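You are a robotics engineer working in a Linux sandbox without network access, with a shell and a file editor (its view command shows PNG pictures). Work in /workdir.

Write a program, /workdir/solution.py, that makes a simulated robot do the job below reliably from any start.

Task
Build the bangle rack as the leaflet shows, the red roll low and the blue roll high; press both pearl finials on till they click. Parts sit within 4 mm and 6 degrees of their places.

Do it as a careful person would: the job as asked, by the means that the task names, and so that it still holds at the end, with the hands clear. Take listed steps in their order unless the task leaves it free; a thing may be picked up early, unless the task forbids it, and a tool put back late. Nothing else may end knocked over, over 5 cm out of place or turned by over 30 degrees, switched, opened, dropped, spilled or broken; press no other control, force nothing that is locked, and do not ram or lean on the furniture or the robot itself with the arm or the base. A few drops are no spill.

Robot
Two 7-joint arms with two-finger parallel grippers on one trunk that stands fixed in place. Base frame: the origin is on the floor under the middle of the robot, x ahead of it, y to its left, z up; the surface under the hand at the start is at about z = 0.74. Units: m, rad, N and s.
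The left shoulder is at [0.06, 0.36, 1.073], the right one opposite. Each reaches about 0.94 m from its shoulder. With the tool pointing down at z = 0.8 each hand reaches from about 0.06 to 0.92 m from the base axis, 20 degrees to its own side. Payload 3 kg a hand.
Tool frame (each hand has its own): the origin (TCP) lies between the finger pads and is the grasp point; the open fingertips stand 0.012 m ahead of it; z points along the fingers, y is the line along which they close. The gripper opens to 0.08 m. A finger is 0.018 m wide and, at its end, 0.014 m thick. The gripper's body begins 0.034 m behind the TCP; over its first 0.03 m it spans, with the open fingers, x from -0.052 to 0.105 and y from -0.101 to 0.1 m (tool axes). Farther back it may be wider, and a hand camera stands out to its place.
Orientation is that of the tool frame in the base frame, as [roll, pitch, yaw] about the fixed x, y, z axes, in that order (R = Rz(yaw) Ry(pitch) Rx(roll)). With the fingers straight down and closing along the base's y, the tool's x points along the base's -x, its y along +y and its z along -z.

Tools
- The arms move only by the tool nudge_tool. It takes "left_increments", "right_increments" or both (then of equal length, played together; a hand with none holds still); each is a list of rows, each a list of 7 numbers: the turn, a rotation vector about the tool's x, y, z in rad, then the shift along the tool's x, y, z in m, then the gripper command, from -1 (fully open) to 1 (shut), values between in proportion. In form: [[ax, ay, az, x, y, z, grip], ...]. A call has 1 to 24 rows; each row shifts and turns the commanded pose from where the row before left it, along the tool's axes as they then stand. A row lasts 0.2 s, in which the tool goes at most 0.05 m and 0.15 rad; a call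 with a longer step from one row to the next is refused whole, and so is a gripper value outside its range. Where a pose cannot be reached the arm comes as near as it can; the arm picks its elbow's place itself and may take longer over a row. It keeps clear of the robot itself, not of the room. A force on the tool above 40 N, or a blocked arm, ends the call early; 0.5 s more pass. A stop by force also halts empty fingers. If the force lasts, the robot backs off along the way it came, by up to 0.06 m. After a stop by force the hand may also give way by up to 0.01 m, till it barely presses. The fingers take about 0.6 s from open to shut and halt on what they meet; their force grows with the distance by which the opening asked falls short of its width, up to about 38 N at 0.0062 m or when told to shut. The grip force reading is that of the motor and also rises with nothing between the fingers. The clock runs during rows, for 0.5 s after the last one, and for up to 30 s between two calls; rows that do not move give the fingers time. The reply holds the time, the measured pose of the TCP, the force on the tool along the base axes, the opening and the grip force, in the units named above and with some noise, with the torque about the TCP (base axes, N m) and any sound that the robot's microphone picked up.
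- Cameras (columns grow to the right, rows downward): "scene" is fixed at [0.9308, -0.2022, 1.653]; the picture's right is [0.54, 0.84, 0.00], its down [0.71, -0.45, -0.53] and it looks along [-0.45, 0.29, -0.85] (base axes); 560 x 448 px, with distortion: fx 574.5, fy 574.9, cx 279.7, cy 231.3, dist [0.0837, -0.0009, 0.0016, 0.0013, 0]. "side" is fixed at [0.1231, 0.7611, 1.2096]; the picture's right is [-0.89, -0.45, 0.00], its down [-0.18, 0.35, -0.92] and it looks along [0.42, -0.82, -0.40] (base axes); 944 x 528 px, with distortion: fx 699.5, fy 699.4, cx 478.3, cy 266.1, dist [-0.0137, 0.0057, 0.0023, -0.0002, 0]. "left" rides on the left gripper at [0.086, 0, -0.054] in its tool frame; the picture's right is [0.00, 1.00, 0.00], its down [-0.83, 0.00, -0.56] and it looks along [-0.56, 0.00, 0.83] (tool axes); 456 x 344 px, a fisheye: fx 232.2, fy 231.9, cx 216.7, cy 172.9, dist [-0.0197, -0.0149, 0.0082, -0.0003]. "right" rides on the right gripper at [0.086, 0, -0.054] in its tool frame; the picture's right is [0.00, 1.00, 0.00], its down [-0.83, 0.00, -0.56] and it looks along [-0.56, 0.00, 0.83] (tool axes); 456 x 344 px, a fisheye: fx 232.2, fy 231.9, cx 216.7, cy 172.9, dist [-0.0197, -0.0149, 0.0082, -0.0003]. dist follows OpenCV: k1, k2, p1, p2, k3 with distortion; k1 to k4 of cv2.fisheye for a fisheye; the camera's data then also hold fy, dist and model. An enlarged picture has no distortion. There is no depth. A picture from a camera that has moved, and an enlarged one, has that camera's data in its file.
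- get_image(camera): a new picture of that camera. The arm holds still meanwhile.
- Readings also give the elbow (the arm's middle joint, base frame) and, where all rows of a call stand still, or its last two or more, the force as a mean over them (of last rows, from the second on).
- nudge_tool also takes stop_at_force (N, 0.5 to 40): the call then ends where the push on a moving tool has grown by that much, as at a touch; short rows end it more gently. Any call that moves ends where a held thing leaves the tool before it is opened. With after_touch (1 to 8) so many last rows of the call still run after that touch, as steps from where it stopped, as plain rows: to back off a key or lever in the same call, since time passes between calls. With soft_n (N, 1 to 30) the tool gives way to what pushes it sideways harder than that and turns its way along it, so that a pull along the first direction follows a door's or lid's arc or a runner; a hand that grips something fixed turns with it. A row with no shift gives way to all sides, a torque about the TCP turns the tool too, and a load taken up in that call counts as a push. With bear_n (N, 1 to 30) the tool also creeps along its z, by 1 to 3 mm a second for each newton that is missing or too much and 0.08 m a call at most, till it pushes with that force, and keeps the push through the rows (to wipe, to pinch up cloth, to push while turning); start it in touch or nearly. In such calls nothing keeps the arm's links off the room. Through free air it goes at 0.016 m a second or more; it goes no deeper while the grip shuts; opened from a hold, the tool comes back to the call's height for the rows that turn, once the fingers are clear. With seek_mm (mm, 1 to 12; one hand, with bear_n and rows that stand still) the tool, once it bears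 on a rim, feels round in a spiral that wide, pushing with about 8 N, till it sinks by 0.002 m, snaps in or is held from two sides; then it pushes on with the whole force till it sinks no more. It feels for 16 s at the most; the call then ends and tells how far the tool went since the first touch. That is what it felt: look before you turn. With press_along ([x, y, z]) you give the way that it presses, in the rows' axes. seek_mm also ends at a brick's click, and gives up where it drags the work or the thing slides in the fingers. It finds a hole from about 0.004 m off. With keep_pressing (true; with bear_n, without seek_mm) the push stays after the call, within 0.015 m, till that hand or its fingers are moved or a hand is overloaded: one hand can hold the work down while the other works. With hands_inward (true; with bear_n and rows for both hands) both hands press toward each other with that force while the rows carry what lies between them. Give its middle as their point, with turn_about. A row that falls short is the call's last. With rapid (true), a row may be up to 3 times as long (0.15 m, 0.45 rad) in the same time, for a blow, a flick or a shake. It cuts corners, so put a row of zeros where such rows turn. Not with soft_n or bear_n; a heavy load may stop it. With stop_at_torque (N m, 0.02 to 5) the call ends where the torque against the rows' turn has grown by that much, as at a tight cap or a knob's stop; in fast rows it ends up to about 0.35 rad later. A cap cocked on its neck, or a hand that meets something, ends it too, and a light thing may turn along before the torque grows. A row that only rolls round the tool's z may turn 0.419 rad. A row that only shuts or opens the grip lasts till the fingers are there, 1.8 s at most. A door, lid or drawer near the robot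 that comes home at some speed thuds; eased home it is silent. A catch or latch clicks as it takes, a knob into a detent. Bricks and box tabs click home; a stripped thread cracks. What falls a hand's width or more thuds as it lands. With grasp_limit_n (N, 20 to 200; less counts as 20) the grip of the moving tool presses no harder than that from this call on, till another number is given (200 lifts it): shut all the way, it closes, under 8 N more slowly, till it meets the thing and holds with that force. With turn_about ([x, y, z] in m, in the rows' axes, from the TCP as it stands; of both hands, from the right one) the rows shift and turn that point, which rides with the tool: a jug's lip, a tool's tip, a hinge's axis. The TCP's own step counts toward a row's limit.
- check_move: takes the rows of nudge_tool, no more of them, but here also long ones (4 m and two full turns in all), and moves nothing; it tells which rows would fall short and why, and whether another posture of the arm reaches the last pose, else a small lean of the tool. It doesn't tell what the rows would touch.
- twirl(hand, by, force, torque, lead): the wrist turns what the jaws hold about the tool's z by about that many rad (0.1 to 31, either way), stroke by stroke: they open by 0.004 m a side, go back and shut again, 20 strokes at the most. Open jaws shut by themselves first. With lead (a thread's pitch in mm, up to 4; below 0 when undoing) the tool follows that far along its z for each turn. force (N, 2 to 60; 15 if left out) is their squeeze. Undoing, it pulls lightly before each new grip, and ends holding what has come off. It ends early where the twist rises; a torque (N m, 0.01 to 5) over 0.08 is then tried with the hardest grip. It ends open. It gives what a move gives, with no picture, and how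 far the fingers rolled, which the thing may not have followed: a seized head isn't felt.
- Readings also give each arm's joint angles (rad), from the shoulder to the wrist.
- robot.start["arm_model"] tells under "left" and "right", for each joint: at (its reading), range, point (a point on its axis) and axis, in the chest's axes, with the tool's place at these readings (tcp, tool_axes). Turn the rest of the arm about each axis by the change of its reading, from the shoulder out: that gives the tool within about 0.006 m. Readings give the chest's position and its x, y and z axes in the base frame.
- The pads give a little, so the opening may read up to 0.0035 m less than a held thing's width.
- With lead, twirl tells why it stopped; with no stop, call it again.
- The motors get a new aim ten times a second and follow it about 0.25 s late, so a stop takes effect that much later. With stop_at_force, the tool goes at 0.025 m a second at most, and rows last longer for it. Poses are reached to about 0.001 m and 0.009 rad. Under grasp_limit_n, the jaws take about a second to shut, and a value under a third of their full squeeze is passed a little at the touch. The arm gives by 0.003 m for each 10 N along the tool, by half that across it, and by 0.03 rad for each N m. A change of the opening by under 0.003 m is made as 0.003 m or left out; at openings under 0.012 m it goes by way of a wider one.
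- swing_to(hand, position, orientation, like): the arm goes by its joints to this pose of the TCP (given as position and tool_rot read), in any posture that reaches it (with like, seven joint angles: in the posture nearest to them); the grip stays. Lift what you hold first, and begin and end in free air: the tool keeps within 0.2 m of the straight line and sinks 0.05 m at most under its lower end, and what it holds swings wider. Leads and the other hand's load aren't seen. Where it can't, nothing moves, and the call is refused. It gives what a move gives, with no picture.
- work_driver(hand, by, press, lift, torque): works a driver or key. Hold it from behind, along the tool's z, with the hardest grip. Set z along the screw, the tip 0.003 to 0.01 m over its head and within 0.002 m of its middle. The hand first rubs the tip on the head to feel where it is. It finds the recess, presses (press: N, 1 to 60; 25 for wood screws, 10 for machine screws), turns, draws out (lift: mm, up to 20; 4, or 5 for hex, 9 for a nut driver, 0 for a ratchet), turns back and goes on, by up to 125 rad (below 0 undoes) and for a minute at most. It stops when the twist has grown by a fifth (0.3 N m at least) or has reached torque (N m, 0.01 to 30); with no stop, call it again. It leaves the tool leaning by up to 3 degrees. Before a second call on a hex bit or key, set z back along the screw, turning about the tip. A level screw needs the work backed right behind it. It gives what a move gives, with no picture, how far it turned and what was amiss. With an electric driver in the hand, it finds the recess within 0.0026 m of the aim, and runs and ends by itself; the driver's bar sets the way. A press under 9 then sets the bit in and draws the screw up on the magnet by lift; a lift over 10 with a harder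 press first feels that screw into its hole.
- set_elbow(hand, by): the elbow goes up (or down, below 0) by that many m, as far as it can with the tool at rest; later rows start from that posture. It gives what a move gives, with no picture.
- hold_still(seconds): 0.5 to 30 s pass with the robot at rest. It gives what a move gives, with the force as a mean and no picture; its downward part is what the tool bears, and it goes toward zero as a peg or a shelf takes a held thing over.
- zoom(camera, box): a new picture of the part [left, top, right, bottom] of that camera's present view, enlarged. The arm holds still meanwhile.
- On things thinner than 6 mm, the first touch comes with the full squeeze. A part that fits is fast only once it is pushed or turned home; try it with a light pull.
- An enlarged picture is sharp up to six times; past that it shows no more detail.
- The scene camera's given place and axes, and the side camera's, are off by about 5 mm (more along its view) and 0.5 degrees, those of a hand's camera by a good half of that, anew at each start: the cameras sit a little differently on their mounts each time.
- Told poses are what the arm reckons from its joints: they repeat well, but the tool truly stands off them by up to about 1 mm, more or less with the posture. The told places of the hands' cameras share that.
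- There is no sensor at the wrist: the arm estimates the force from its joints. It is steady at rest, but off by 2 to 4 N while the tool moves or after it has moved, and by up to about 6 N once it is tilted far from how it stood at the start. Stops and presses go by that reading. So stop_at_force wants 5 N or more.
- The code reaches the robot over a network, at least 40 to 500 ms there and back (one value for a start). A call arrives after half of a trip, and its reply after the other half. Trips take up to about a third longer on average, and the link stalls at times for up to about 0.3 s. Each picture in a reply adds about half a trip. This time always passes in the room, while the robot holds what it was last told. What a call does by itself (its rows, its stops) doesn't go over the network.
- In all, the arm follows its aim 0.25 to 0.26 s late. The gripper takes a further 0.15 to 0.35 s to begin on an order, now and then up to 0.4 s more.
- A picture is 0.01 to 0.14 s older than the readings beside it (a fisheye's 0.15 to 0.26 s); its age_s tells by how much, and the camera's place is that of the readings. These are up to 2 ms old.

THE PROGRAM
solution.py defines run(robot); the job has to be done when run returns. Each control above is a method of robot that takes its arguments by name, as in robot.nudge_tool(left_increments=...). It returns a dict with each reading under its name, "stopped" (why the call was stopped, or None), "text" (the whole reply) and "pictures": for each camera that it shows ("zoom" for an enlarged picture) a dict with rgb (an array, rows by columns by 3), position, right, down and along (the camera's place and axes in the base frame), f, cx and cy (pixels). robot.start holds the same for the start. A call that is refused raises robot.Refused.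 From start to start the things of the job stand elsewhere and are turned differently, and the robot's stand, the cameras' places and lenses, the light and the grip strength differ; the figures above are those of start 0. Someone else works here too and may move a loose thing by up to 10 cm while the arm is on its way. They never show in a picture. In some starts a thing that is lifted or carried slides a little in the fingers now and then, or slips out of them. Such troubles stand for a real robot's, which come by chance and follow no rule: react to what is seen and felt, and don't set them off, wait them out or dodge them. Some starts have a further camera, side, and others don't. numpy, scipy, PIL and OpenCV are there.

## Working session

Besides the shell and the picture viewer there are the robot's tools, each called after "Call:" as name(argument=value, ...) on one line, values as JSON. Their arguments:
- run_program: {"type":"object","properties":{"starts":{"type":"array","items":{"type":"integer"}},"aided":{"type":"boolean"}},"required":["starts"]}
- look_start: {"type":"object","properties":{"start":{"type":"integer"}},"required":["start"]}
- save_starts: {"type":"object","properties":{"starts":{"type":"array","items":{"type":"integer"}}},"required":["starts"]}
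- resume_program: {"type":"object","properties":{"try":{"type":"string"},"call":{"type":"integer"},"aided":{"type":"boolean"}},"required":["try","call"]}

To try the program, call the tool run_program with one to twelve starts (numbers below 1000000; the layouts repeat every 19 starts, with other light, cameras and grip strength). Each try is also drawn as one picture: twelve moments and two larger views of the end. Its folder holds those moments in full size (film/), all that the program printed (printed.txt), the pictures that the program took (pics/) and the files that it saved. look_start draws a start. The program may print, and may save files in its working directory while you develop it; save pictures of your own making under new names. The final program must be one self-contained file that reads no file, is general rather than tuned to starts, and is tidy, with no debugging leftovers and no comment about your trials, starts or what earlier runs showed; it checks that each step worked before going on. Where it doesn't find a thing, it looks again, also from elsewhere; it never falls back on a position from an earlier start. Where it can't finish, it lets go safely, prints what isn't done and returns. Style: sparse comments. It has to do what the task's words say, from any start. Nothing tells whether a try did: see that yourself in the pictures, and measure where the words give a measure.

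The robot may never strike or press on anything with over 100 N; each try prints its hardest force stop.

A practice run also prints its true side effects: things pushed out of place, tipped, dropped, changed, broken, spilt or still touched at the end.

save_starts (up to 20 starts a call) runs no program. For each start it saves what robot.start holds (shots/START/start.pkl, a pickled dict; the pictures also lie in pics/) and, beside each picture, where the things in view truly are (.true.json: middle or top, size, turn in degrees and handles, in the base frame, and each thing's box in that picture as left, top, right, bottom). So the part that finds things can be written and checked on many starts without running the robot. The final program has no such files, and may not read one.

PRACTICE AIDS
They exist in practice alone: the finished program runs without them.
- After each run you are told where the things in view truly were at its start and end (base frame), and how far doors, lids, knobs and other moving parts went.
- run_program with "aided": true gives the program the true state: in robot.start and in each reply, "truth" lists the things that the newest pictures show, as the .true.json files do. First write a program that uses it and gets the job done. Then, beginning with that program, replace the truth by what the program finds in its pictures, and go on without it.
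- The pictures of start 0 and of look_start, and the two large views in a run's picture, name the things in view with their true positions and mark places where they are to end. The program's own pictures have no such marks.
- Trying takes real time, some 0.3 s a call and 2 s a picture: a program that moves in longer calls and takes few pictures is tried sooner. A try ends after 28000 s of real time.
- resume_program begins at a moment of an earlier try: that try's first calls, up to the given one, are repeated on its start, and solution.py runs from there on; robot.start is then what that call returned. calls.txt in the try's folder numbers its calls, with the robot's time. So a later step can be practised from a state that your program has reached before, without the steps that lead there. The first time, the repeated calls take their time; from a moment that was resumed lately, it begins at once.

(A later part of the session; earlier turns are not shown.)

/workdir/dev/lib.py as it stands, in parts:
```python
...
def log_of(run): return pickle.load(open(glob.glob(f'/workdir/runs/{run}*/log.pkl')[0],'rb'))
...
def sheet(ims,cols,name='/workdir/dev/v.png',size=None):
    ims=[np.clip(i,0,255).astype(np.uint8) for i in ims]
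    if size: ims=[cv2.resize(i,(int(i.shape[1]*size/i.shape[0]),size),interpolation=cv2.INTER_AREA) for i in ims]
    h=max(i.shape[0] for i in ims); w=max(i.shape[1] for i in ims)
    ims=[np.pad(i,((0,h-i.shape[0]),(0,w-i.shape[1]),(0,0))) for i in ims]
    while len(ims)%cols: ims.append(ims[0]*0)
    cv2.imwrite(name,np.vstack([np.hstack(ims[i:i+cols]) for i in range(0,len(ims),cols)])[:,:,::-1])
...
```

```bash
cd /workdir; ls; ls dev runs; cat dev/s1_geom.py
```

```text
dev
pics
runs
shots
solution.py
start0
dev:
P.pkl
base.py
cam.py
dbg.py
e1.py
e2.py
e3.py
e4.py
e5.py
leaf.py
lib.py
m1.py
m2.py
m3.py
s1_geom.py
s2_see.py
s3_arm.py
sc0.png
sc1.png
sc2.png
sd0.png
sd1.png
sd2.png
sd3.png
sheet.py
sheet2.py
t1.py
t2.py
t3.py
t4.py
t5.py
v.png

runs:
002_start0
003_start2
004_start0
005_start0
006_start0
006_start17
006_start4
006_start8
007_start0
008_start0
"""Builds the bangle rack: ends into the plinth, tie rail, red roll, blue roll, two finials.

Places are kept in the board's frame: origin on the work board under the plinth's middle,
x away from the robot, y to its left, z up. Poses are 4 x 4 matrices.
"""
import cv2
import numpy as np
from scipy.spatial.transform import Rotation

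MM = 1e-3
PI = np.pi
inv = np.linalg.inv
norm = np.linalg.norm

BOARD_HEIGHT = 0.752
TABLE = -12 * MM
PLINTH_TOP = 22 * MM
SLOT_Y = 75 * MM
TAB = 18 * MM
SEAT = PLINTH_TOP - TAB
PEG = np.array([60, 0, 141]) * MM
END_TOP = 133 * MM
RAIL_FLOOR = 99 * MM
RAIL_NOTCH = 14 * MM
ROLL_NOTCH = {'red': (-42 * MM, 78 * MM), 'blue': (42 * MM, 118 * MM)}
ROLL_R, ROLL_HALF, AXLE_R, AXLE_HALF = 15 * MM, 67 * MM, 5 * MM, 91 * MM
PEARL_R, PEARL_FLAT = 9 * MM, 7 * MM
TIP = 12 * MM


class Trouble(Exception):
    pass


# ---------------------------------------------------------------- geometry

def pose(p=(0, 0, 0), r=(0, 0, 0)):
    T = np.eye(4)
    T[:3, :3] = Rotation.from_rotvec(np.array(r, float)).as_matrix()
    T[:3, 3] = p
    return T


def pose6(x):
    return pose(x[:3], x[3:6])


def placed(x, y, z=0.0, yaw=0.0):
    return pose((x, y, z), (0, 0, yaw))


def raised(T, dz):
    return pose((0, 0, dz)) @ T


def turn_of(T):
    return Rotation.from_matrix(T[:3, :3]).as_rotvec()


def apply(T, X):
    return np.asarray(X) @ T[:3, :3].T + T[:3, 3]


def unit(v):
    return v / np.maximum(norm(v, axis=-1, keepdims=True), 1e-12)


def wrap(a):
    return (a + PI) % (2 * PI) - PI


DOWN = pose(r=(0, PI, 0))


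def hand_pose(p, yaw=0.0, lean=(0.0, 0.0)):
    """Fingers down, the camera looking along yaw; lean[1] < 0 points the fingers that way too."""
    return pose(p, (0, 0, yaw)) @ pose(r=(lean[0], lean[1], 0)) @ DOWN


class Boxes:
    """A set of oriented boxes."""

    def __init__(self, frames=(), halves=()):
        self.frames = np.array(frames, float).reshape(-1, 4, 4)
        self.halves = np.array(halves, float).reshape(-1, 3)

    @staticmethod
    def of(*spans):
        """From (x0, x1, y0, y1, z0, z1) in mm."""
        s = np.array(spans, float).reshape(-1, 3, 2) * MM
        return Boxes([pose(c) for c in s.mean(2)], np.abs(s[..., 1] - s[..., 0]) / 2)

    def __add__(self, other):
        return Boxes(np.concatenate([self.frames, other.frames]), np.concatenate([self.halves, other.halves]))

    def at(self, T):
        return Boxes(T @ self.frames, self.halves)

    def local(self, X):
        return (X[None] - self.frames[:, None, :3, 3]) @ self.frames[:, :3, :3]

    def distance(self, X):
        if not len(self.halves):
            return np.full(len(X), 1.0)
        d = np.abs(self.local(X)) - self.halves[:, None]
        return (norm(np.maximum(d, 0), axis=2) + np.minimum(d.max(2), 0)).min(0)

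    def hide(self, X, eye, shrink=0.6 * MM):
        if not len(self.halves):
            return np.zeros(len(X), bool)
        a = self.local(X)
        d = self.local(eye[None]) - a
        d[np.abs(d) < 1e-9] = 1e-9
        h = self.halves[:, None] - shrink
        t0, t1 = (-h - a) / d, (h - a) / d
        enter, leave = np.minimum(t0, t1).max(2), np.maximum(t0, t1).min(2)
        return ((enter < leave) & (leave > 0) & (enter < 1)).any(0)

    def gaps(self, other):
        """For each of these boxes, how far it is at least from the other set (separating axes)."""
        if not len(other.halves):
            return np.full(len(self.halves), 1.0)
        t = other.local(self.frames[:, :3, 3])
        R = np.einsum('mji,njk->mnik', other.frames[:, :3, :3], self.frames[:, :3, :3])
        a, b, A = other.halves[:, None], self.halves[None], np.abs(R)
        gap = np.maximum((np.abs(t) - a - (A * b[:, :, None]).sum(3)).max(2),
                         (np.abs((R * t[..., None]).sum(2)) - b - (A * a[..., None]).sum(2)).max(2))
        for i, i1, i2 in ((0, 1, 2), (1, 2, 0), (2, 0, 1)):
            for j, j1, j2 in ((0, 1, 2), (1, 2, 0), (2, 0, 1)):
                apart = (np.abs(t[..., i2] * R[..., i1, j] - t[..., i1] * R[..., i2, j])
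                         - a[..., i1] * A[..., i2, j] - a[..., i2] * A[..., i1, j]
                         - b[..., j1] * A[..., i, j2] - b[..., j2] * A[..., i, j1])
                length = np.sqrt(np.maximum(1 - R[..., i, j] ** 2, 1e-9))
                gap = np.where(length > 0.05, np.maximum(gap, apart / length), gap)
        return gap.min(0)

    def clearance(self, poses, other):
        """The gap to the other set with these boxes at each of the poses."""
        poses = np.reshape(poses, (-1, 1, 4, 4))
        out = []
        for i in range(0, len(poses), 100):
            part = poses[i:i + 100]
            moved = Boxes(part @ self.frames, np.tile(self.halves, (len(part), 1)))
            out.append(moved.gaps(other).reshape(len(part), -1).min(1))
        return np.concatenate(out)


class Shape:
    """A solid with points along its edges, for fitting to pictures."""

    def __init__(self, edges, boxes, step=3.0):
        self.boxes = boxes
        rows = []
        for a, b, n1, n2 in edges:
            a, b = np.array(a, float), np.array(b, float)
            length = norm(b - a)
            if length < 4:
                continue
            spare = min(0.35, 2.0 / length)
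            for t in np.linspace(spare, 1 - spare, max(2, int(length / step))):
                rows.append([(a + t * (b - a)) * MM, (b - a) / length, n1, n2])
        self.points, self.tangents, self.n1, self.n2 = np.array(rows, float).transpose(1, 0, 2)

    def outline(self, eye):
        return self.points, self.tangents

    def facing(self, eye):
        v = unit(eye - self.points)
        f1, f2 = np.sum(v * self.n1, 1), np.sum(v * self.n2, 1)
        return np.maximum(f1, f2) > 0.05


def plate_edges(corners, half):
    """Edges of a plate in the x-z plane; corners run anticlockwise."""
    c = np.array(corners, float)
    d = unit(np.roll(c, -1, 0) - c)
    out = np.stack([d[:, 1], 0 * d[:, 0], -d[:, 0]], 1)
    edges = []
    for i, (a, b) in enumerate(zip(c, np.roll(c, -1, 0))):
        edges += [((a[0], s * half, a[1]), (b[0], s * half, b[1]), out[i], (0, s, 0)) for s in (1, -1)]
        if d[i - 1, 0] * d[i, 1] - d[i - 1, 1] * d[i, 0] > 0.9:
            edges.append(((a[0], -half, a[1]), (a[0], half, a[1]), out[i - 1], out[i]))
    return edges


def rim_edges(cx, cy, hx, hy, z):
    c = [(cx - hx, cy - hy, z), (cx + hx, cy - hy, z), (cx + hx, cy + hy, z), (cx - hx, cy + hy, z)]
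    return [(c[i - 1], c[i], (0, 0, 1), (0, 0, 1)) for i in range(4)]


def notch(x, half, top, floor, bevel=2):
    return [(x + half + bevel, top), (x + half, top - np.sign(top - floor) * bevel), (x + half, floor),
            (x - half, floor), (x - half, top - np.sign(top - floor) * bevel), (x - half - bevel, top)]


PLINTH = Shape(rim_edges(0, 0, 70, 100, 22) + rim_edges(0, 75, 25.5, 4.5, 22) + rim_edges(0, -75, 25.5, 4.5, 22),
               Boxes.of((-70, 70, -100, 100, 0, 22)))
BOARD = Shape(rim_edges(0, 0, 140, 280, 0), Boxes.of((-140, 140, -280, 280, -12, 0)), step=8)
END = Shape(plate_edges([(-23, 0), (23, 0), (25, 2), (25, 18), (70, 18), (70, 133)]
                        + notch(42, 5.6, 133, 118) + [(20, 133), (20, 113)]
                        + notch(0, 2.5, 113, 99) + [(-20, 113), (-20, 93)]
                        + notch(-42, 5.6, 93, 78) + [(-56, 93), (-60, 89), (-60, 18), (-25, 18), (-25, 2)], 4),
            Boxes.of((-25, 25, -4, 4, 0, 20), (-60, 70, -4, 4, 18, 78), (-60, -47.6, -4, 4, 76, 93),
                     (-36.4, 70, -4, 4, 76, 93), (-20, 70, -4, 4, 91, 99), (-20, -2.5, -4, 4, 97, 113),
                     (2.5, 70, -4, 4, 97, 113), (20, 70, -4, 4, 111, 118), (20, 36.4, -4, 4, 116, 133),
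                     (47.6, 70, -4, 4, 116, 133), (57.5, 62.5, -2.5, 2.5, 131, 141)))
RAIL = Shape(plate_edges([(-95, 0)] + notch(-75, 4.5, 0, 14)[::-1] + notch(75, 4.5, 0, 14)[::-1]
                         + [(95, 0), (95, 28), (-95, 28)], 2),
             Boxes.of((-95, 95, -2, 2, 14, 28), (-70.5, 70.5, -2, 2, 0, 16), (-95, -79.5, -2, 2, 0, 16),
                      (79.5, 95, -2, 2, 0, 16)))
FIXTURES = Boxes.of(*[(10, 70, s * 154.5, s * 166.5, 0, 18) for s in (1, -1)],
                    *[(10, 70, s * 133.5, s * 145.5, 0, 18) for s in (1, -1)],
                    *[(x, x + 8, s * 28, s * 52, 0, 12) for s in (1, -1) for x in (-120.5, -107.5)])


def gripper(width, camera=True):
    """The hand as boxes in the tool frame."""
    w = width / MM / 2
    fingers = [span for s in (1, -1) for span in
               ((-9, 9, s * w, s * (w + 14), -8, 12), (-10, 10, s * (w + 3), s * (w + 20), -16, -7),
                (-10.5, 10.5, s * (w + 6), s * (w + 27), -36, -15))]
    mount = [(66, 106, -20, 20, -85, -34), (20, 80, -10, 10, -112, -62)] if camera else []
    return Boxes.of(*fingers, (-32, 32, -101, 101, -105, -34), (-53, -20, -24, 24, -90, -34), *mount)
```

```bash
cd /workdir; cat dev/s2_see.py
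```

```text
# ---------------------------------------------------------------- pictures

class Eye:
    """A camera: the error of its mount, and the board's pose in the base frame as it reckons it."""

    def __init__(self, name, picture):
        self.name = name
        self.first = picture
        self.mount = np.eye(4)
        self.board = np.eye(4)


def told_pose(picture):
    u, _, v = np.linalg.svd(np.array([picture[k] for k in ('right', 'down', 'along')], float).T)
    T = np.eye(4)
    T[:3, :3], T[:3, 3] = u @ v, picture['position']
    return T


def lens(picture, c):
    """Pixels of points given in the camera's axes."""
    k = picture.get('dist')
    if k is not None and picture.get('model') == 'fisheye':
        r = np.hypot(c[..., 0], c[..., 1]) + 1e-12
        t = np.minimum(np.arctan2(r, c[..., 2]), 1.5)
        g = t * (1 + t ** 2 * (k[0] + t ** 2 * (k[1] + t ** 2 * (k[2] + t ** 2 * k[3])))) / r
        x, y = c[..., 0] * g, c[..., 1] * g
    else:
        z = np.maximum(c[..., 2], 1e-4)
        x, y = c[..., 0] / z, c[..., 1] / z
        if k is not None:
            r2 = np.minimum(x * x + y * y, 2.0)
            g = 1 + r2 * (k[0] + r2 * (k[1] + r2 * k[4]))
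            x, y = (x * g + 2 * k[2] * x * y + k[3] * (r2 + 2 * x * x),
                    y * g + k[2] * (r2 + 2 * y * y) + 2 * k[3] * x * y)
    return np.stack([picture['f'] * x + picture['cx'], picture.get('fy', picture['f']) * y + picture['cy']], -1)


class View:
    def __init__(self, eye, picture, hands=None, told=None):
        self.eye, self.picture = eye, picture
        self.hands = hands or Boxes()
        self.told = told_pose(picture) if told is None else told
        self.rgb = np.asarray(picture['rgb'])[..., :3].astype(np.float32)
        self.soft = cv2.GaussianBlur(self.rgb, (0, 0), 0.8)
        self.size = np.array(self.rgb.shape[1::-1])

    @property
    def camera(self):
        return inv(self.eye.board) @ self.told @ self.eye.mount

    @property
    def place(self):
        return self.camera[:3, 3]

    def project(self, X):
        return lens(self.picture, apply(inv(self.camera), X))

    def inside(self, q, margin=3):
        return (q >= margin).all(-1) & (q <= self.size - 1 - margin).all(-1)

    def scale(self, X):
        """Pixels per metre at X."""
        c = apply(inv(self.camera), X)
        return self.picture['f'] / (norm(c, axis=-1) if self.picture.get('model') == 'fisheye' else c[..., 2])

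    def sample(self, q, image=None):
        q = q.astype(np.float32)
        return cv2.remap(self.soft if image is None else image, q[..., 0], q[..., 1], cv2.INTER_LINEAR,
                         borderMode=cv2.BORDER_REPLICATE)

    def plan(self, xs, ys, z):
        """The picture laid out on a level plane (rows along x), and where it holds something."""
        X = np.stack(np.broadcast_arrays(xs[:, None], ys[None], z), -1)
        q = self.project(X)
        return self.sample(q, self.rgb), self.inside(q, 1)


def edge_search(view, q, normal, reach):
    """Offsets from q along the normals to the strongest edge nearby, and which of them are clear."""
    s = np.arange(-np.ceil(reach) - 1, np.ceil(reach) + 1.01, 0.5)
    tangent = normal[:, ::-1] * [1, -1]
    line = q[:, None] + s[None, :, None] * normal[:, None]
    profile = sum(view.sample(line + k * tangent[:, None]) for k in (-2, -1, 0, 1, 2)) / 5
    slope = (profile[:, 2:] - profile[:, :-2]) / (profile.mean(1, keepdims=True) + 25)
    grey = slope.mean(2, keepdims=True)
    g = norm(grey + 2 * (slope - grey), axis=2)
    s = s[1:-1]
    peak = (g[:, 1:-1] >= g[:, :-2]) & (g[:, 1:-1] >= g[:, 2:])
    worth = np.where(peak, np.sqrt(g[:, 1:-1]) * np.exp(-0.5 * (s[1:-1] / reach) ** 2), 0)
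    k = worth.argmax(1) + 1
    i = np.arange(len(q))
    a, b, c = g[i, k - 1], g[i, k], g[i, k + 1]
    clear = peak[i, k - 1] & (b > 0.03)
    return s[k] + np.where(clear, 0.25 * (a - c) / np.minimum(a - 2 * b + c, -1e-6), 0), clear


class Fit:
    """Moves x till the shapes' edges lie on the pictures' edges.

    terms: (view, shape, between, blockers); between(x) is the shape's pose in the camera's axes.
    """

    def __init__(self, terms, sigma, reaches, start=None):
        sigma = np.array(sigma, float)
        x = np.zeros(len(sigma)) if start is None else np.array(start, float)
        for reach in reaches:
            found = [self.measure(term, x, reach) for term in terms]
            self.count = sum(f[0] for f in found)
            found = [f[1:] for f in found if len(f) > 1]
            if not found:
                self.x, self.share, self.spread = x, 0.0, sigma
                return
            soft = np.concatenate([np.maximum(reach * 0.3, 0.5 / f[5]) for f in found])
            for _ in range(3):
                r = self.misses(found, x)
                J = np.stack([(self.misses(found, x + d) - r) / 1e-5 for d in np.eye(len(x)) * 1e-5], 1)
                w = 0.1 / (soft ** 2 + r ** 2)
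                H = J.T @ (J * w[:, None]) + np.diag(sigma ** -2)
                x = x - np.linalg.solve(H, J.T @ (w * r) + x / sigma ** 2)
        self.x = x
        self.spread = np.sqrt(np.diag(inv(H)))
        self.rest = self.misses(found, x)
        near = np.concatenate([np.maximum(0.4 * MM, 0.9 / f[5]) for f in found])
        self.share = np.sum(np.abs(self.rest) < near) / max(self.count, 1)

    @staticmethod
    def measure(term, x, reach):
        view, shape, between, blockers = term
        T = between(x)
        eye = inv(T)[:3, 3]
        P, tangents = shape.outline(eye)
        c = apply(T, P)
        q = lens(view.picture, c)
        along = lens(view.picture, apply(T, P + tangents * MM)) - q
        camera = view.camera
        scale = view.picture['f'] / np.maximum(c[:, 2], 0.01)
        seen = shape.facing(eye) & view.inside(q, 5) & (c[:, 2] > 0.02) & (norm(along, axis=1) > 0.15 * MM * scale)
        i = np.flatnonzero(seen)
        i = i[~shape.boxes.hide(P[i], eye)]
        world = apply(camera, c[i])
        i = i[~(blockers.hide(world, camera[:3, 3]) | view.hands.hide(world, camera[:3, 3], -1.5 * MM))]
        if len(i) < 3:
            return (len(i),)
        normal = unit(along[i])[:, ::-1] * [1, -1]
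        offset, clear = edge_search(view, q[i], normal, max(1.5, reach * np.median(scale[i])))
        hit = q[i] + offset[:, None] * normal
        return len(i), view, shape, between, i[clear], (hit[clear], normal[clear]), scale[i][clear]

    @staticmethod
    def misses(found, x):
        out = []
        for view, shape, between, i, (hit, normal), scale in found:
            T = between(x)
            P = shape.outline(inv(T)[:3, 3])[0][i]
            out.append(np.sum((lens(view.picture, apply(T, P)) - hit) * normal, 1) / scale)
        return np.concatenate(out)


def reaches_from(first):
    steps = [first]
    while steps[-1] > 0.7 * MM:
        steps.append(steps[-1] * 0.65)
    return [first] + steps + steps[-1:]


def fit_part(views, shape, guess, sigma, reach, blockers, pivot=(0, 0, 0), start=None):
    """The pose of one part near a guess; sigma is in the part's axes, turns are about the pivot."""
    about = guess @ pose(pivot)
    back = pose(-np.array(pivot, float))
    terms = [(v, shape, lambda x, C=inv(v.camera) @ about: C @ pose6(x) @ back, blockers) for v in views]
    fit = Fit(terms, sigma, reaches_from(reach), start)
    fit.pose = about @ pose6(fit.x) @ back
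    return fit


def tints(rgb):
    log = np.log(rgb + 8)
    return np.stack([log[..., 0] - log[..., 2], log[..., 0] - log[..., 1]], -1).astype(np.float32)


def match_board(view, xs, ys, yaws):
    """Best (score, pose) of the board by its colours, among middles on the grid xs, ys."""
    step = xs[1] - xs[0]
    n = int(0.2 / step)
    pad = np.arange(-n, n + 1) * step
    wide = [np.concatenate([v[0] + pad[:n], v, v[-1] + pad[n + 1:]]) for v in (xs, ys)]
    plan, there = view.plan(wide[0], wide[1], 0.6 * PLINTH_TOP)
    image = np.clip(tints(plan), -0.5, 1.3)
    image[~there] = np.median(image[there], 0) if there.any() else 0
    best = (-1.0, np.eye(4))
    for yaw in yaws:
        u = pad[:, None] * np.cos(yaw) + pad[None] * np.sin(yaw)
        v = -pad[:, None] * np.sin(yaw) + pad[None] * np.cos(yaw)
        model = np.zeros(u.shape + (2,), np.float32)
        model[np.abs(u) > 0.14] = 0.5, 0.18
        model[(np.abs(u) < 0.07) & (np.abs(v) < 0.1)] = 0.8, 0.5
        model[(np.abs(u + 0.11) < 0.004) & (np.abs(v) < 0.095)] = 0.2, 0.6
        mask = ((np.abs(u) < 0.155) & (np.abs(v) < 0.128)).astype(np.float32)
        score = np.nan_to_num(cv2.matchTemplate(image, model, cv2.TM_CCOEFF_NORMED, mask=mask), posinf=0, neginf=0)
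        i, j = np.unravel_index(score.argmax(), score.shape)
        if score[i, j] > best[0]:
            best = (score[i, j], placed(xs[i], ys[j], 0, yaw))
    return best
```

```bash
cd /workdir; cat dev/s3_arm.py; cat dev/dbg.py; cat dev/lib.py; cat dev/e5.py
```

```text
# ---------------------------------------------------------------- arms

class Rig:
    """The link to the robot, with its newest readings."""

    def __init__(self, robot):
        self.robot = robot
        self.state = dict(robot.start)
        self.scene = Eye('scene', robot.start['pictures']['scene'])
        self.arms = [Arm(self, 'left', 1), Arm(self, 'right', -1)]
        self.settled = False

    def call(self, control, **arguments):
        reply = getattr(self.robot, control)(**arguments)
        if 'left_position' in reply:
            self.state.update(reply)
        return reply

    def settle(self, seconds=0.5):
        self.call('hold_still', seconds=seconds)
        self.settled = True
        for arm in self.arms:
            arm.correct_aim()

    def picture(self, eye, box=None):
        if not self.settled:
            self.settle()
        if box is None:
            picture = self.call('get_image', camera=eye.name)['pictures'][eye.name]
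        else:
            picture = self.call('zoom', camera=eye.name, box=[int(v) for v in box])['pictures']['zoom']
        hands, told = Boxes(), None
        for arm in self.arms:
            if arm.eye is eye:
                told = arm.told @ arm.camera_in_tool
            hands += gripper(arm.width, camera=arm.eye is not eye).at(arm.tool)
        return View(eye, picture, hands, told)

    def close_up(self, eye, camera, points, least):
        """An enlarged picture that holds the points; camera is the eye's present pose."""
        q = lens(eye.first, apply(inv(camera), np.reshape(points, (-1, 3))))
        size = np.array(eye.first['rgb'].shape[1::-1])
        middle = np.clip((q.min(0) + q.max(0)) / 2, least / 2, size - least / 2)
        half = np.maximum((q.max(0) - q.min(0)) / 2 + 3, least / 2)
        return self.picture(eye, [*np.maximum(middle - half, 0), *np.minimum(middle + half, size)])


class Arm:
    def __init__(self, rig, name, side):
        self.rig, self.name, self.side = rig, name, side
        self.eye = Eye(name, rig.state['pictures'][name])
        self.aim, self.doubt, self.in_air = None, None, False
        self.lose_aim()
        self.camera_in_tool = inv(self.told) @ told_pose(self.eye.first)
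        self.shoulder = np.add(rig.state['chest position'], rig.state['arm_model'][name]['point'][0])
        self.squeeze = -1.0

    def read(self, what):
        return self.rig.state[self.name + '_' + what]

    @property
    def told(self):
        T = np.eye(4)
        T[:3, :3], T[:3, 3] = Rotation.from_euler('xyz', self.read('tool_rot')).as_matrix(), self.read('position')
        return T

    @property
    def tool(self):
        return inv(self.eye.board) @ self.told

    @property
    def goal(self):
        return inv(self.eye.board) @ self.aim

    @property
    def width(self):
        return self.read('width')

    @property
    def force(self):
        return np.array(self.read('contact_force'))

    def sight(self):
        """How an error of the whole commanded path shows at the tool."""
        H = np.eye(6)
        H[:3, 3:] = np.cross(np.eye(3), self.aim[:3, 3]).T
        return H

    def lose_aim(self):
        self.aim = self.told
        back = inv(self.sight())
        self.doubt = back @ np.diag([1.5 * MM] * 3 + [0.006] * 3) ** 2 @ back.T
        self.in_air = False

    def correct_aim(self):
        """The robot does not tell its commanded pose, so it is filtered from the readings at rest."""
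        if not self.in_air or self.astray():
            return
        self.in_air = False
        H = self.sight()
        off = np.concatenate([self.told[:3, 3] - self.aim[:3, 3], turn_of(self.told @ inv(self.aim))])
        gain = self.doubt @ H.T @ inv(H @ self.doubt @ H.T + np.diag([0.5 * MM] * 3 + [0.004] * 3) ** 2)
        self.aim = pose6(gain @ off) @ self.aim
        self.doubt = self.doubt - gain @ H @ self.doubt + np.diag([0.05 * MM] * 3 + [1e-4] * 3) ** 2

    def camera_at(self, T):
        return T @ self.camera_in_tool @ self.eye.mount

    def look(self, points=None, least=60):
        if points is None:
            return self.rig.picture(self.eye)
        return self.rig.close_up(self.eye, self.camera_at(self.tool), points, least)

    def coordinates(self, T):
        """Place, yaw and lean of a pose, with the yaw counted within the wrist's range."""
        M = T @ inv(DOWN)
        q = Rotation.from_matrix(M[:3, :3]).as_quat()
        yaw = 2 * np.arctan2(q[2], q[3])
        lean = turn_of(placed(0, 0, 0, -yaw) @ M)[:2]
        middle = self.easy_yaw(T[:3, 3])
        return np.array([*T[:3, 3], middle + wrap(yaw - middle), *lean])

    def easy_yaw(self, p):
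        out = p - apply(inv(self.eye.board), self.shoulder)
        return np.arctan2(out[1], out[0]) - 0.8 * self.side

    def twist(self, T):
        return abs(self.coordinates(T)[3] - self.easy_yaw(T[:3, 3]))

    def path(self, start, targets, step, turn):
        poses = []
        a = self.coordinates(start)
        for target in targets:
            b = self.coordinates(target)
            n = int(max(1, np.ceil(norm(b[:3] - a[:3]) / step), np.ceil(norm(b[3:] - a[3:]) / turn)))
            poses += [hand_pose(c[:3], c[3], c[4:]) for c in np.linspace(a, b, n + 1)[1:]]
            a = b
        return poses

    def rows(self, poses):
        steps = [inv(a) @ b for a, b in zip([self.goal] + poses, poses)]
        return [[float(v) for v in (*turn_of(s), *s[:3, 3], self.squeeze)] for s in steps]

    def can_reach(self, *targets):
        poses = self.path(self.goal, targets, 0.25, 0.9)
        try:
            reply = self.rig.call('check_move', **{self.name + '_increments': self.rows(poses)[:24]})
        except self.rig.robot.Refused:
            return False
        return 'fall short' not in reply['text']

    def send(self, rows, **options):
        self.rig.settled = False
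        return self.rig.call('nudge_tool', **{self.name + '_increments': rows}, **options)

    def move(self, *targets, step=0.035, turn=0.14, **options):
        """Through the targets; gives the reason if the move was stopped."""
        poses = self.path(self.goal, targets, step, turn)
        for i in range(0, len(poses), 24):
            part = poses[i:i + 24]
            reply = self.send(self.rows(part), **options)
            self.in_air = False
            if reply['stopped']:
                self.stopped_on([self.aim] + [self.eye.board @ T for T in part], reply['stopped'])
                return reply['stopped']
            self.aim = self.eye.board @ part[-1]
        return None

    def stopped_on(self, poses, reason):
        line = poses[-1][:3, 3] - poses[0][:3, 3]
        straight = norm(turn_of(inv(poses[0]) @ poses[-1])) < 0.02 and norm(line) > MM
        if straight and "row's line" in reason:
            line = unit(line)
            self.aim = pose(line * (line @ (self.told[:3, 3] - self.aim[:3, 3]))) @ self.aim
            self.doubt[:3, :3] += np.outer(line, line) * MM ** 2
            if not self.astray():
                return
        self.lose_aim()

    def astray(self):
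        off = inv(self.aim) @ self.told
        return norm(off[:3, 3]) > 3 * MM or norm(turn_of(off)) > 0.025

    def go(self, *targets, **options):
        """A move through free air that has to arrive."""
        for _ in range(3):
            stop = self.move(*targets, **options)
            if stop:
                raise Trouble('the %s hand was stopped: %s' % (self.name, stop))
            self.in_air = True
            if self.astray():
                self.rig.settle()
            if not self.astray():
                return
            self.lose_aim()
            targets = targets[-1:]
        raise Trouble('the %s hand does not reach its aim' % self.name)

    def jaws(self, width, **options):
        self.squeeze = float(np.clip(1 - width / 0.04, -1, 1))
        self.send([[0.0] * 6 + [self.squeeze]], **options)
        return self.width

    def calibrate(self):
        """Finds the camera's mount and the board's place from several sides of the plinth."""
        views = []
        for x, y, z, yaw, lean in ((0, 0.06, 0.2, 0, 0), (0, -0.06, 0.2, 0, 0), (-0.03, 0, 0.21, -3.0, 0),
                                   (-0.03, 0, 0.2, -1.5, 0), (0, 0.1, 0.21, -1.5, -0.5)):
            self.go(hand_pose((x, y * self.side, z), yaw * self.side, (0, lean)))
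            if not views:
                grid = np.arange(-0.05, 0.05, 0.002)
                score, shift = match_board(self.look(), grid, grid, np.radians([-3, 0, 3]))
                if score < 0.5:
                    raise Trouble('the plinth is not where the scene camera saw it')
                self.eye.board = self.eye.board @ shift
            views.append(self.look(PLINTH.points * [1.15, 1.1, 1]))
        self.fit_mount(views, 0.01, 9 * MM)
        self.jaws(0)
        spot = hand_pose((0, 0, PLINTH_TOP + TIP), -PI / 2 * self.side)
        self.go(raised(spot, 0.19), raised(spot, 0.01))
        if not self.move(raised(spot, -0.008), stop_at_force=6):
            raise Trouble('the %s hand does not feel the plinth' % self.name)
        self.rig.settle()
        rise = pose((0, 0, self.tool[2, 3] - spot[2, 3] + 0.3 * MM * max(0.0, self.force[2])))
        self.go(raised(spot, 0.19))
        self.eye.board = self.eye.board @ rise
        self.eye.mount = inv(self.camera_in_tool) @ inv(rise) @ self.camera_in_tool @ self.eye.mount
        print('rise', rise[2, 3])
        return self.fit_mount(views, 0.02 * MM, 2 * MM)

    def fit_mount(self, views, height_doubt, reach):
        board = self.eye.board
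        now = np.concatenate([np.zeros(6), self.eye.mount[:3, 3], turn_of(self.eye.mount)])
        terms = [(v, PLINTH, lambda x, C=inv(v.told) @ board: inv(pose6(x[6:])) @ C @ pose6(x[:6]), Boxes())
                 for v in views]
        fit = Fit(terms, [.01, .01, height_doubt, .003, .003, .03] + [.004] * 3 + [.007] * 3, reaches_from(reach), now)
        if fit.share < 0.6:
            raise Trouble('the %s camera does not make out the plinth' % self.name)
        self.eye.board, self.eye.mount = board @ pose6(fit.x[:6]), pose6(fit.x[6:])
        return fit


import pickle as _pickle, time as _time
LOG = []
def fmt(T):
    return '%s %s' % (np.round(T[:3, 3] * 1e3, 1), np.round(turn_of(T) * 1e3))
class Spy:
    def __init__(self, robot):
        self._r = robot; self.start = robot.start; self.Refused = robot.Refused; self.n = 0; self.truth = robot.start.get('truth')
    def __getattr__(self, name):
        def f(**k):
            self.n += 1
            r = getattr(self._r, name)(**k)
            if r.get('truth'): self.truth = r['truth']
            if name not in ('zoom', 'get_image', 'check_move'):
                known = ('t:', 'left', 'right', 'chest')
                extra = [l for l in r['text'].split('\n') if not l.startswith(known)]
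                if extra: print('   #%d' % self.n, name, [e.replace("the force on the tool changed by as much as was asked; the commanded pose now lies on the row's line, as far along as the tool got", 'TOUCH') for e in extra])
            return r
        return f
_picture = Rig.picture
def _logged(self, eye, box=None):
    v = _picture(self, eye, box)
    LOG.append(dict(n=getattr(self.robot, 'n', 0), cam=eye.name, picture=v.picture, told=v.told, board=eye.board.copy(), mount=eye.mount.copy(), hands=(v.hands.frames, v.hands.halves),
                    arms={a.name: (a.tool, a.width, a.camera_in_tool, a.eye.board.copy(), a.eye.mount.copy()) for a in self.arms}, truth=getattr(self.robot, 'truth', None)))
    return v
Rig.picture = _logged
def save_log():
    _pickle.dump(LOG, open('log.pkl', 'wb'))
import pickle,json,time,glob,sys
for _f in sorted(glob.glob('/workdir/dev/s[0-9]_*.py')): exec(compile(open(_f).read(),_f,'exec'))
np.set_printoptions(suppress=True,linewidth=200)
def fmt(T): return '%s %s' % (np.round(T[:3, 3] * 1e3, 1), np.round(turn_of(T) * 1e3))
def log_of(run): return pickle.load(open(glob.glob(f'/workdir/runs/{run}*/log.pkl')[0],'rb'))
def view_of(l,eye=None):
    if eye is None:
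        eye=Eye(l['cam'],None); eye.board=l['board']; eye.mount=l['mount']
    v=View(eye,l['picture'],Boxes(*l['hands']),l.get('told'))
    return v
def sheet(ims,cols,name='/workdir/dev/v.png',size=None):
    ims=[np.clip(i,0,255).astype(np.uint8) for i in ims]
    if size: ims=[cv2.resize(i,(int(i.shape[1]*size/i.shape[0]),size),interpolation=cv2.INTER_AREA) for i in ims]
    h=max(i.shape[0] for i in ims); w=max(i.shape[1] for i in ims)
    ims=[np.pad(i,((0,h-i.shape[0]),(0,w-i.shape[1]),(0,0))) for i in ims]
    while len(ims)%cols: ims.append(ims[0]*0)
    cv2.imwrite(name,np.vstack([np.hstack(ims[i:i+cols]) for i in range(0,len(ims),cols)])[:,:,::-1])
def draw(v,items,up=1):
    im=cv2.resize(v.rgb.astype(np.uint8),None,fx=up,fy=up,interpolation=cv2.INTER_CUBIC)
    for sh,T in items:
        eye=apply(inv(T),v.place); P=sh.outline(eye)[0]; P=P[sh.facing(eye)&~sh.boxes.hide(P,eye)]
        for q in v.project(apply(T,P)):
            if abs(q).max()<3000: cv2.circle(im,tuple(np.round(((q+0.5)*up-0.5)*16).astype(int)),16,(0,255,0),-1,cv2.LINE_AA,4)
    return im
def find_board(rig):
    e=rig.scene; e.board=placed(0,0,BOARD_HEIGHT); v=View(e,e.first)
    sc,T=match_board(v,np.arange(0.3,0.8,0.004),np.arange(-0.3,0.3,0.004),np.radians(np.arange(-40,41,4)))
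    e.board=e.board@T
    for a in rig.arms: a.eye.board=e.board.copy()
def park(a):
    a.go(inv(a.eye.board)@hand_pose((0.38,0.45*a.side,1.07)))
def st(a,tag,ref=None):
    print(tag,a.rig.robot.n,fmt(a.tool@inv(DOWN)),'F',a.force,'w',a.width,a.read('gripper_force'))
up=raised
def tr(robot,P,name):
    return [(np.round((np.array(t['centre'])-P)*1e3).tolist(),t['yaw'],t['tilt']) for t in robot.truth if name in t['name']]
def run(robot):
  np.set_printoptions(suppress=True)
  try:
    robot=Spy(robot); rig=Rig(robot); find_board(rig)
    P=np.array([t for t in robot.truth if t['name']=='rack plinth'][0]['centre'])-[0,0,0.011]
    rolls=tr(robot,P,'roll'); fins=tr(robot,P,'finial')
    for a in rig.arms: park(a)
    for a in rig.arms:
        f=a.calibrate()
        print(a.name,'board',fmt(pose(-P)@a.eye.board),'mount',fmt(a.eye.mount),'share',round(f.share,2),'med',round(np.median(abs(f.rest))*1e3,3))
        park(a)
    L,R=rig.arms
    for a,o,E in ((L,R,placed(0.04,0.15)),(R,L,placed(0.04,-0.15,0,PI))):
        H=hand_pose((0.010,0,0.111))
        a.jaws(0.03)
        a.go(up(E@H,0.09)); a.go(up(E@H,0.03)); rig.settle(); a.move(E@H,stop_at_force=6)
        a.jaws(0); st(a,'shut')
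        a.go(up(E@H,0.06),step=0.015)
        S=placed(0,SLOT_Y*a.side,SEAT)
        a.go(up(S@H,0.06),step=0.02,turn=0.1); a.go(up(S@H,0.023),step=0.015); rig.settle(); st(a,'over')
        a.move(up(S@H,-0.006),stop_at_force=10); st(a,'in')
        a.jaws(0.03); a.go(up(S@H,0.1)); a.look(); print(tr(robot,P,'end'))
        park(a)
    a=L; E=placed(-0.11,0,0,-PI/2); H=hand_pose((0,0,0.021))
    a.jaws(0.02); a.go(up(E@H,0.18)); a.go(up(E@H,0.03)); rig.settle(); a.move(E@H,stop_at_force=6)
    a.jaws(0); st(a,'shut'); a.go(up(E@H,0.14),step=0.02)
    S=placed(0,0,SEAT+RAIL_FLOOR-RAIL_NOTCH,-PI/2)
    a.go(up(S@H,0.055),step=0.02); a.go(up(S@H,0.033),step=0.02); rig.settle(); st(a,'over')
    a.move(up(S@H,-0.006),stop_at_force=10); st(a,'in'); 
    a.jaws(0.02); a.go(up(S@H,0.1)); a.look(); print(tr(robot,P,'rail'),tr(robot,P,'end'))
    park(a)
    for a,col,(c,yaw,_) in zip((L,R),('red','blue'),sorted(rolls,key=lambda r:-r[0][1])):
        c=np.array(c)*MM; yaw=np.radians(yaw)
        if a is R: yaw+=PI
        E=placed(*c,yaw)@pose(r=(0,0.1 if a is L else -0.15,0)); H=hand_pose((0,0,0.002))
        a.jaws(0.055); a.go(up(E@H,0.19)); a.look(apply(E,[[.1,.03,0],[-.1,-.03,0]])); a.go(up(E@H,0.06)); a.look(apply(E,[[.1,.03,0],[-.1,-.03,0]]))
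        a.move(E@H,stop_at_force=6); a.jaws(0); st(a,'shut'); a.go(up(E@H,0.19),step=0.02); a.look(); a.look(apply(a.tool,[[.1,.03,0],[-.0,-.03,0]]))
        x,z=ROLL_NOTCH[col]; S=placed(x,0,SEAT+z+AXLE_R,-PI/2*a.side)@pose(r=((-0.4 if col=='red' else -0.1)*a.side,0,0))
        a.go(up(S@H,0.1),step=0.02,turn=0.1); a.go(up(S@H,0.022),step=0.02); rig.settle(); st(a,'over'); print(tr(robot,P,'roll'))
        a.look()
        a.move(up(S@H,-0.006),stop_at_force=10); st(a,'in'); a.jaws(0.042); a.go(S@H@pose((0,0,-0.05)),up(S@H,0.15)); a.look(); print(tr(robot,P,'roll'))
        park(a)
    for a,(c,_,_) in zip((L,R),sorted(fins,key=lambda r:-r[0][1])):
        c=np.array(c)*MM-[0,0,MM]
        G=hand_pose(c+[0,0,0.0065],0)
        a.jaws(0.034); a.go(up(G,0.2)); a.go(up(G,0.04)); a.look(c,40); a.move(G,stop_at_force=6); a.look(c,60); a.jaws(0); st(a,'shut'); a.look(c,60)
        a.go(up(G,0.19),step=0.02); a.look(apply(a.tool,[0,0,0.0065]),60)
        S=hand_pose(np.array([0.06,SLOT_Y*a.side,SEAT+END_TOP+PEARL_FLAT+0.0065]),0)
        a.go(up(S,0.04),step=0.02); a.go(up(S,0.012)); a.look(apply(S,[0,0,0.0065]),70); st(a,'over'); print(tr(robot,P,'finial'))
        a.move(up(S,-0.004),stop_at_force=6); st(a,'touch'); print(tr(robot,P,'finial'))
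        for k in range(8):
            a.move(up(a.goal,-0.0015)); st(a,'press'); print(tr(robot,P,'finial'))
            if a.force[2]>28: break
        a.move(up(a.tool,0.0)); a.jaws(0.03); a.go(up(S,0.05)); a.look(apply(S,[0,0,0.0065]),60); print(tr(robot,P,'finial'))
        park(a)
  finally:
    save_log()
```

```bash
cd /workdir; cat runs/008_start0/printed.txt | tail -40; tail -30 runs/008_start0/calls.txt | cut -c1-250; cd dev; cat > t6.py <<'E'
from lib import *
L=log_of('008')
for i,l in enumerate(L): print(i,l['n'],l['cam'],l['picture']['rgb'].shape)
sheet([l['picture']['rgb'] for l in L[-6:]],3,size=456)
E
python3 t6.py
```

```text
   #21 nudge_tool ['stopped in row 1 (left hand): TOUCH']
rise -0.00219966003247804
left board [-0.9  1.4 -0.1] [0. 5. 2.] mount [-0.   3.6  5.3] [ 0. -2.  0.] share 0.86 med 0.122
   #43 nudge_tool ['stopped in row 1 (right hand): TOUCH']
rise 0.0005904126910245909
right board [-0.1 -0.   0.4] [ 0. -1.  1.] mount [ 1.2 -1.9  1.8] [-6. -8. -4.] share 0.95 med 0.096
shut 52 [ 50.  150.2 110.2] [ 2.  2. -1.] F [0.2 0.1 0.1] w 0.0076 38.2
over 56 [ 10.   75.3 137.4] [ 4.  2. -2.] F [ 0.7  0.8 -0.1] w 0.0076 37.9
   #57 nudge_tool ['stopped in row 1 (left hand): TOUCH']
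in 57 [ 10.1  74.6 113.6] [ 4.  2. -2.] F [ 0.9 -0.9  0.1] w 0.0076 37.8
[([5.0, 75.0, 74.0], -90.0, 0), ([35.0, -150.0, 70.0], 90.0, 0)]
shut 68 [  30.5 -150.6  110.4] [  -1.    3. 3140.] F [-0.5  0.5  1. ] w 0.0076 38.2
over 73 [ 10.  -74.9 136.9] [-4.  2.  4.] F [0.  0.  0.8] w 0.0076 37.5
   #74 nudge_tool ['stopped in row 1 (right hand): TOUCH']
in 74 [ 10.3 -74.8 114.4] [-2. -1.  2.] F [-0.6  0.5  1.8] w 0.0076 38.0
[([5.0, 75.0, 74.0], -90.0, 0), ([5.0, -75.0, 74.0], -90.0, 0)]
shut 85 [-110.2   -0.6   21.9] [   -1.     1. -1568.] F [2.9 2.1 0.6] w 0.0034 38.7
over 89 [ -0.4  -0.4 143. ] [   -4.     1. -1569.] F [0.8 1.6 1.9] w 0.0034 37.9
   #90 nudge_tool ['stopped in row 2 (left hand): TOUCH']
in 90 [ -0.   -0.9 111.3] [   -4.     1. -1569.] F [0.1 1.2 0.7] w 0.0034 38.0
[([-1.0, 1.0, 103.0], -90.0, 0)] [([4.0, 75.0, 74.0], -90.0, 0), ([4.0, -75.0, 74.0], -90.0, 0)]
shut 104 [-30.2 234.6  21. ] [  13.  103. -261.] F [1.6 1.2 1.1] w 0.0271 38.0
   #106 hold_still ['heard: thud']
   #109 nudge_tool ['stopped in row 1 (left hand): the held thing left the tool; the commanded pose is now the measured one']
Traceback (most recent call last):
  File "solution.py", line 751, in run
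    a.go(up(S@H,0.1),step=0.02,turn=0.1); a.go(up(S@H,0.022),step=0.02); rig.settle(); st(a,'over'); print(tr(robot,P,'roll'))
    ~~~~^^^^^^^^^^^^^^^^^^^^^^^^^^^^^^^^
  File "solution.py", line 620, in go
    raise Trouble('the %s hand was stopped: %s' % (self.name, stop))
<run_path>.Trouble: the left hand was stopped: stopped in row 1 (left hand): the held thing left the tool; the commanded pose is now the measured one
80 135.9 s nudge_tool
81 139.2 s nudge_tool
82 140.9 s nudge_tool
83 142.1 s hold_still
84 144.0 s nudge_tool
85 145.7 s nudge_tool
86 147.8 s nudge_tool
87 149.8 s nudge_tool
88 150.9 s nudge_tool
89 152.1 s hold_still
90 154.6 s nudge_tool
91 155.8 s nudge_tool
92 157.1 s nudge_tool
93 158.3 s hold_still
94 158.5 s get_image
95 161.8 s nudge_tool
96 163.2 s nudge_tool
97 165.2 s nudge_tool
98 166.4 s hold_still
99 166.6 s zoom
100 168.2 s nudge_tool
101 169.3 s hold_still
102 169.6 s zoom
103 172.7 s nudge_tool
104 174.5 s nudge_tool
105 177.2 s nudge_tool
106 178.4 s hold_still
107 178.5 s get_image
108 178.8 s zoom
109 179.6 s nudge_tool
0 5 left (344, 456, 3)
1 6 left (456, 456, 3)
2 9 left (456, 456, 3)
3 12 left (456, 456, 3)
4 15 left (456, 456, 3)
5 18 left (456, 456, 3)
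6 27 right (344, 456, 3)
7 28 right (456, 456, 3)
8 31 right (456, 456, 3)
9 34 right (456, 456, 3)
10 37 right (456, 456, 3)
11 40 right (456, 456, 3)
12 61 left (344, 456, 3)
13 78 right (344, 456, 3)
14 94 left (344, 456, 3)
15 99 left (456, 456, 3)
16 102 left (456, 456, 3)
17 107 left (344, 456, 3)
18 108 left (456, 456, 3)
```

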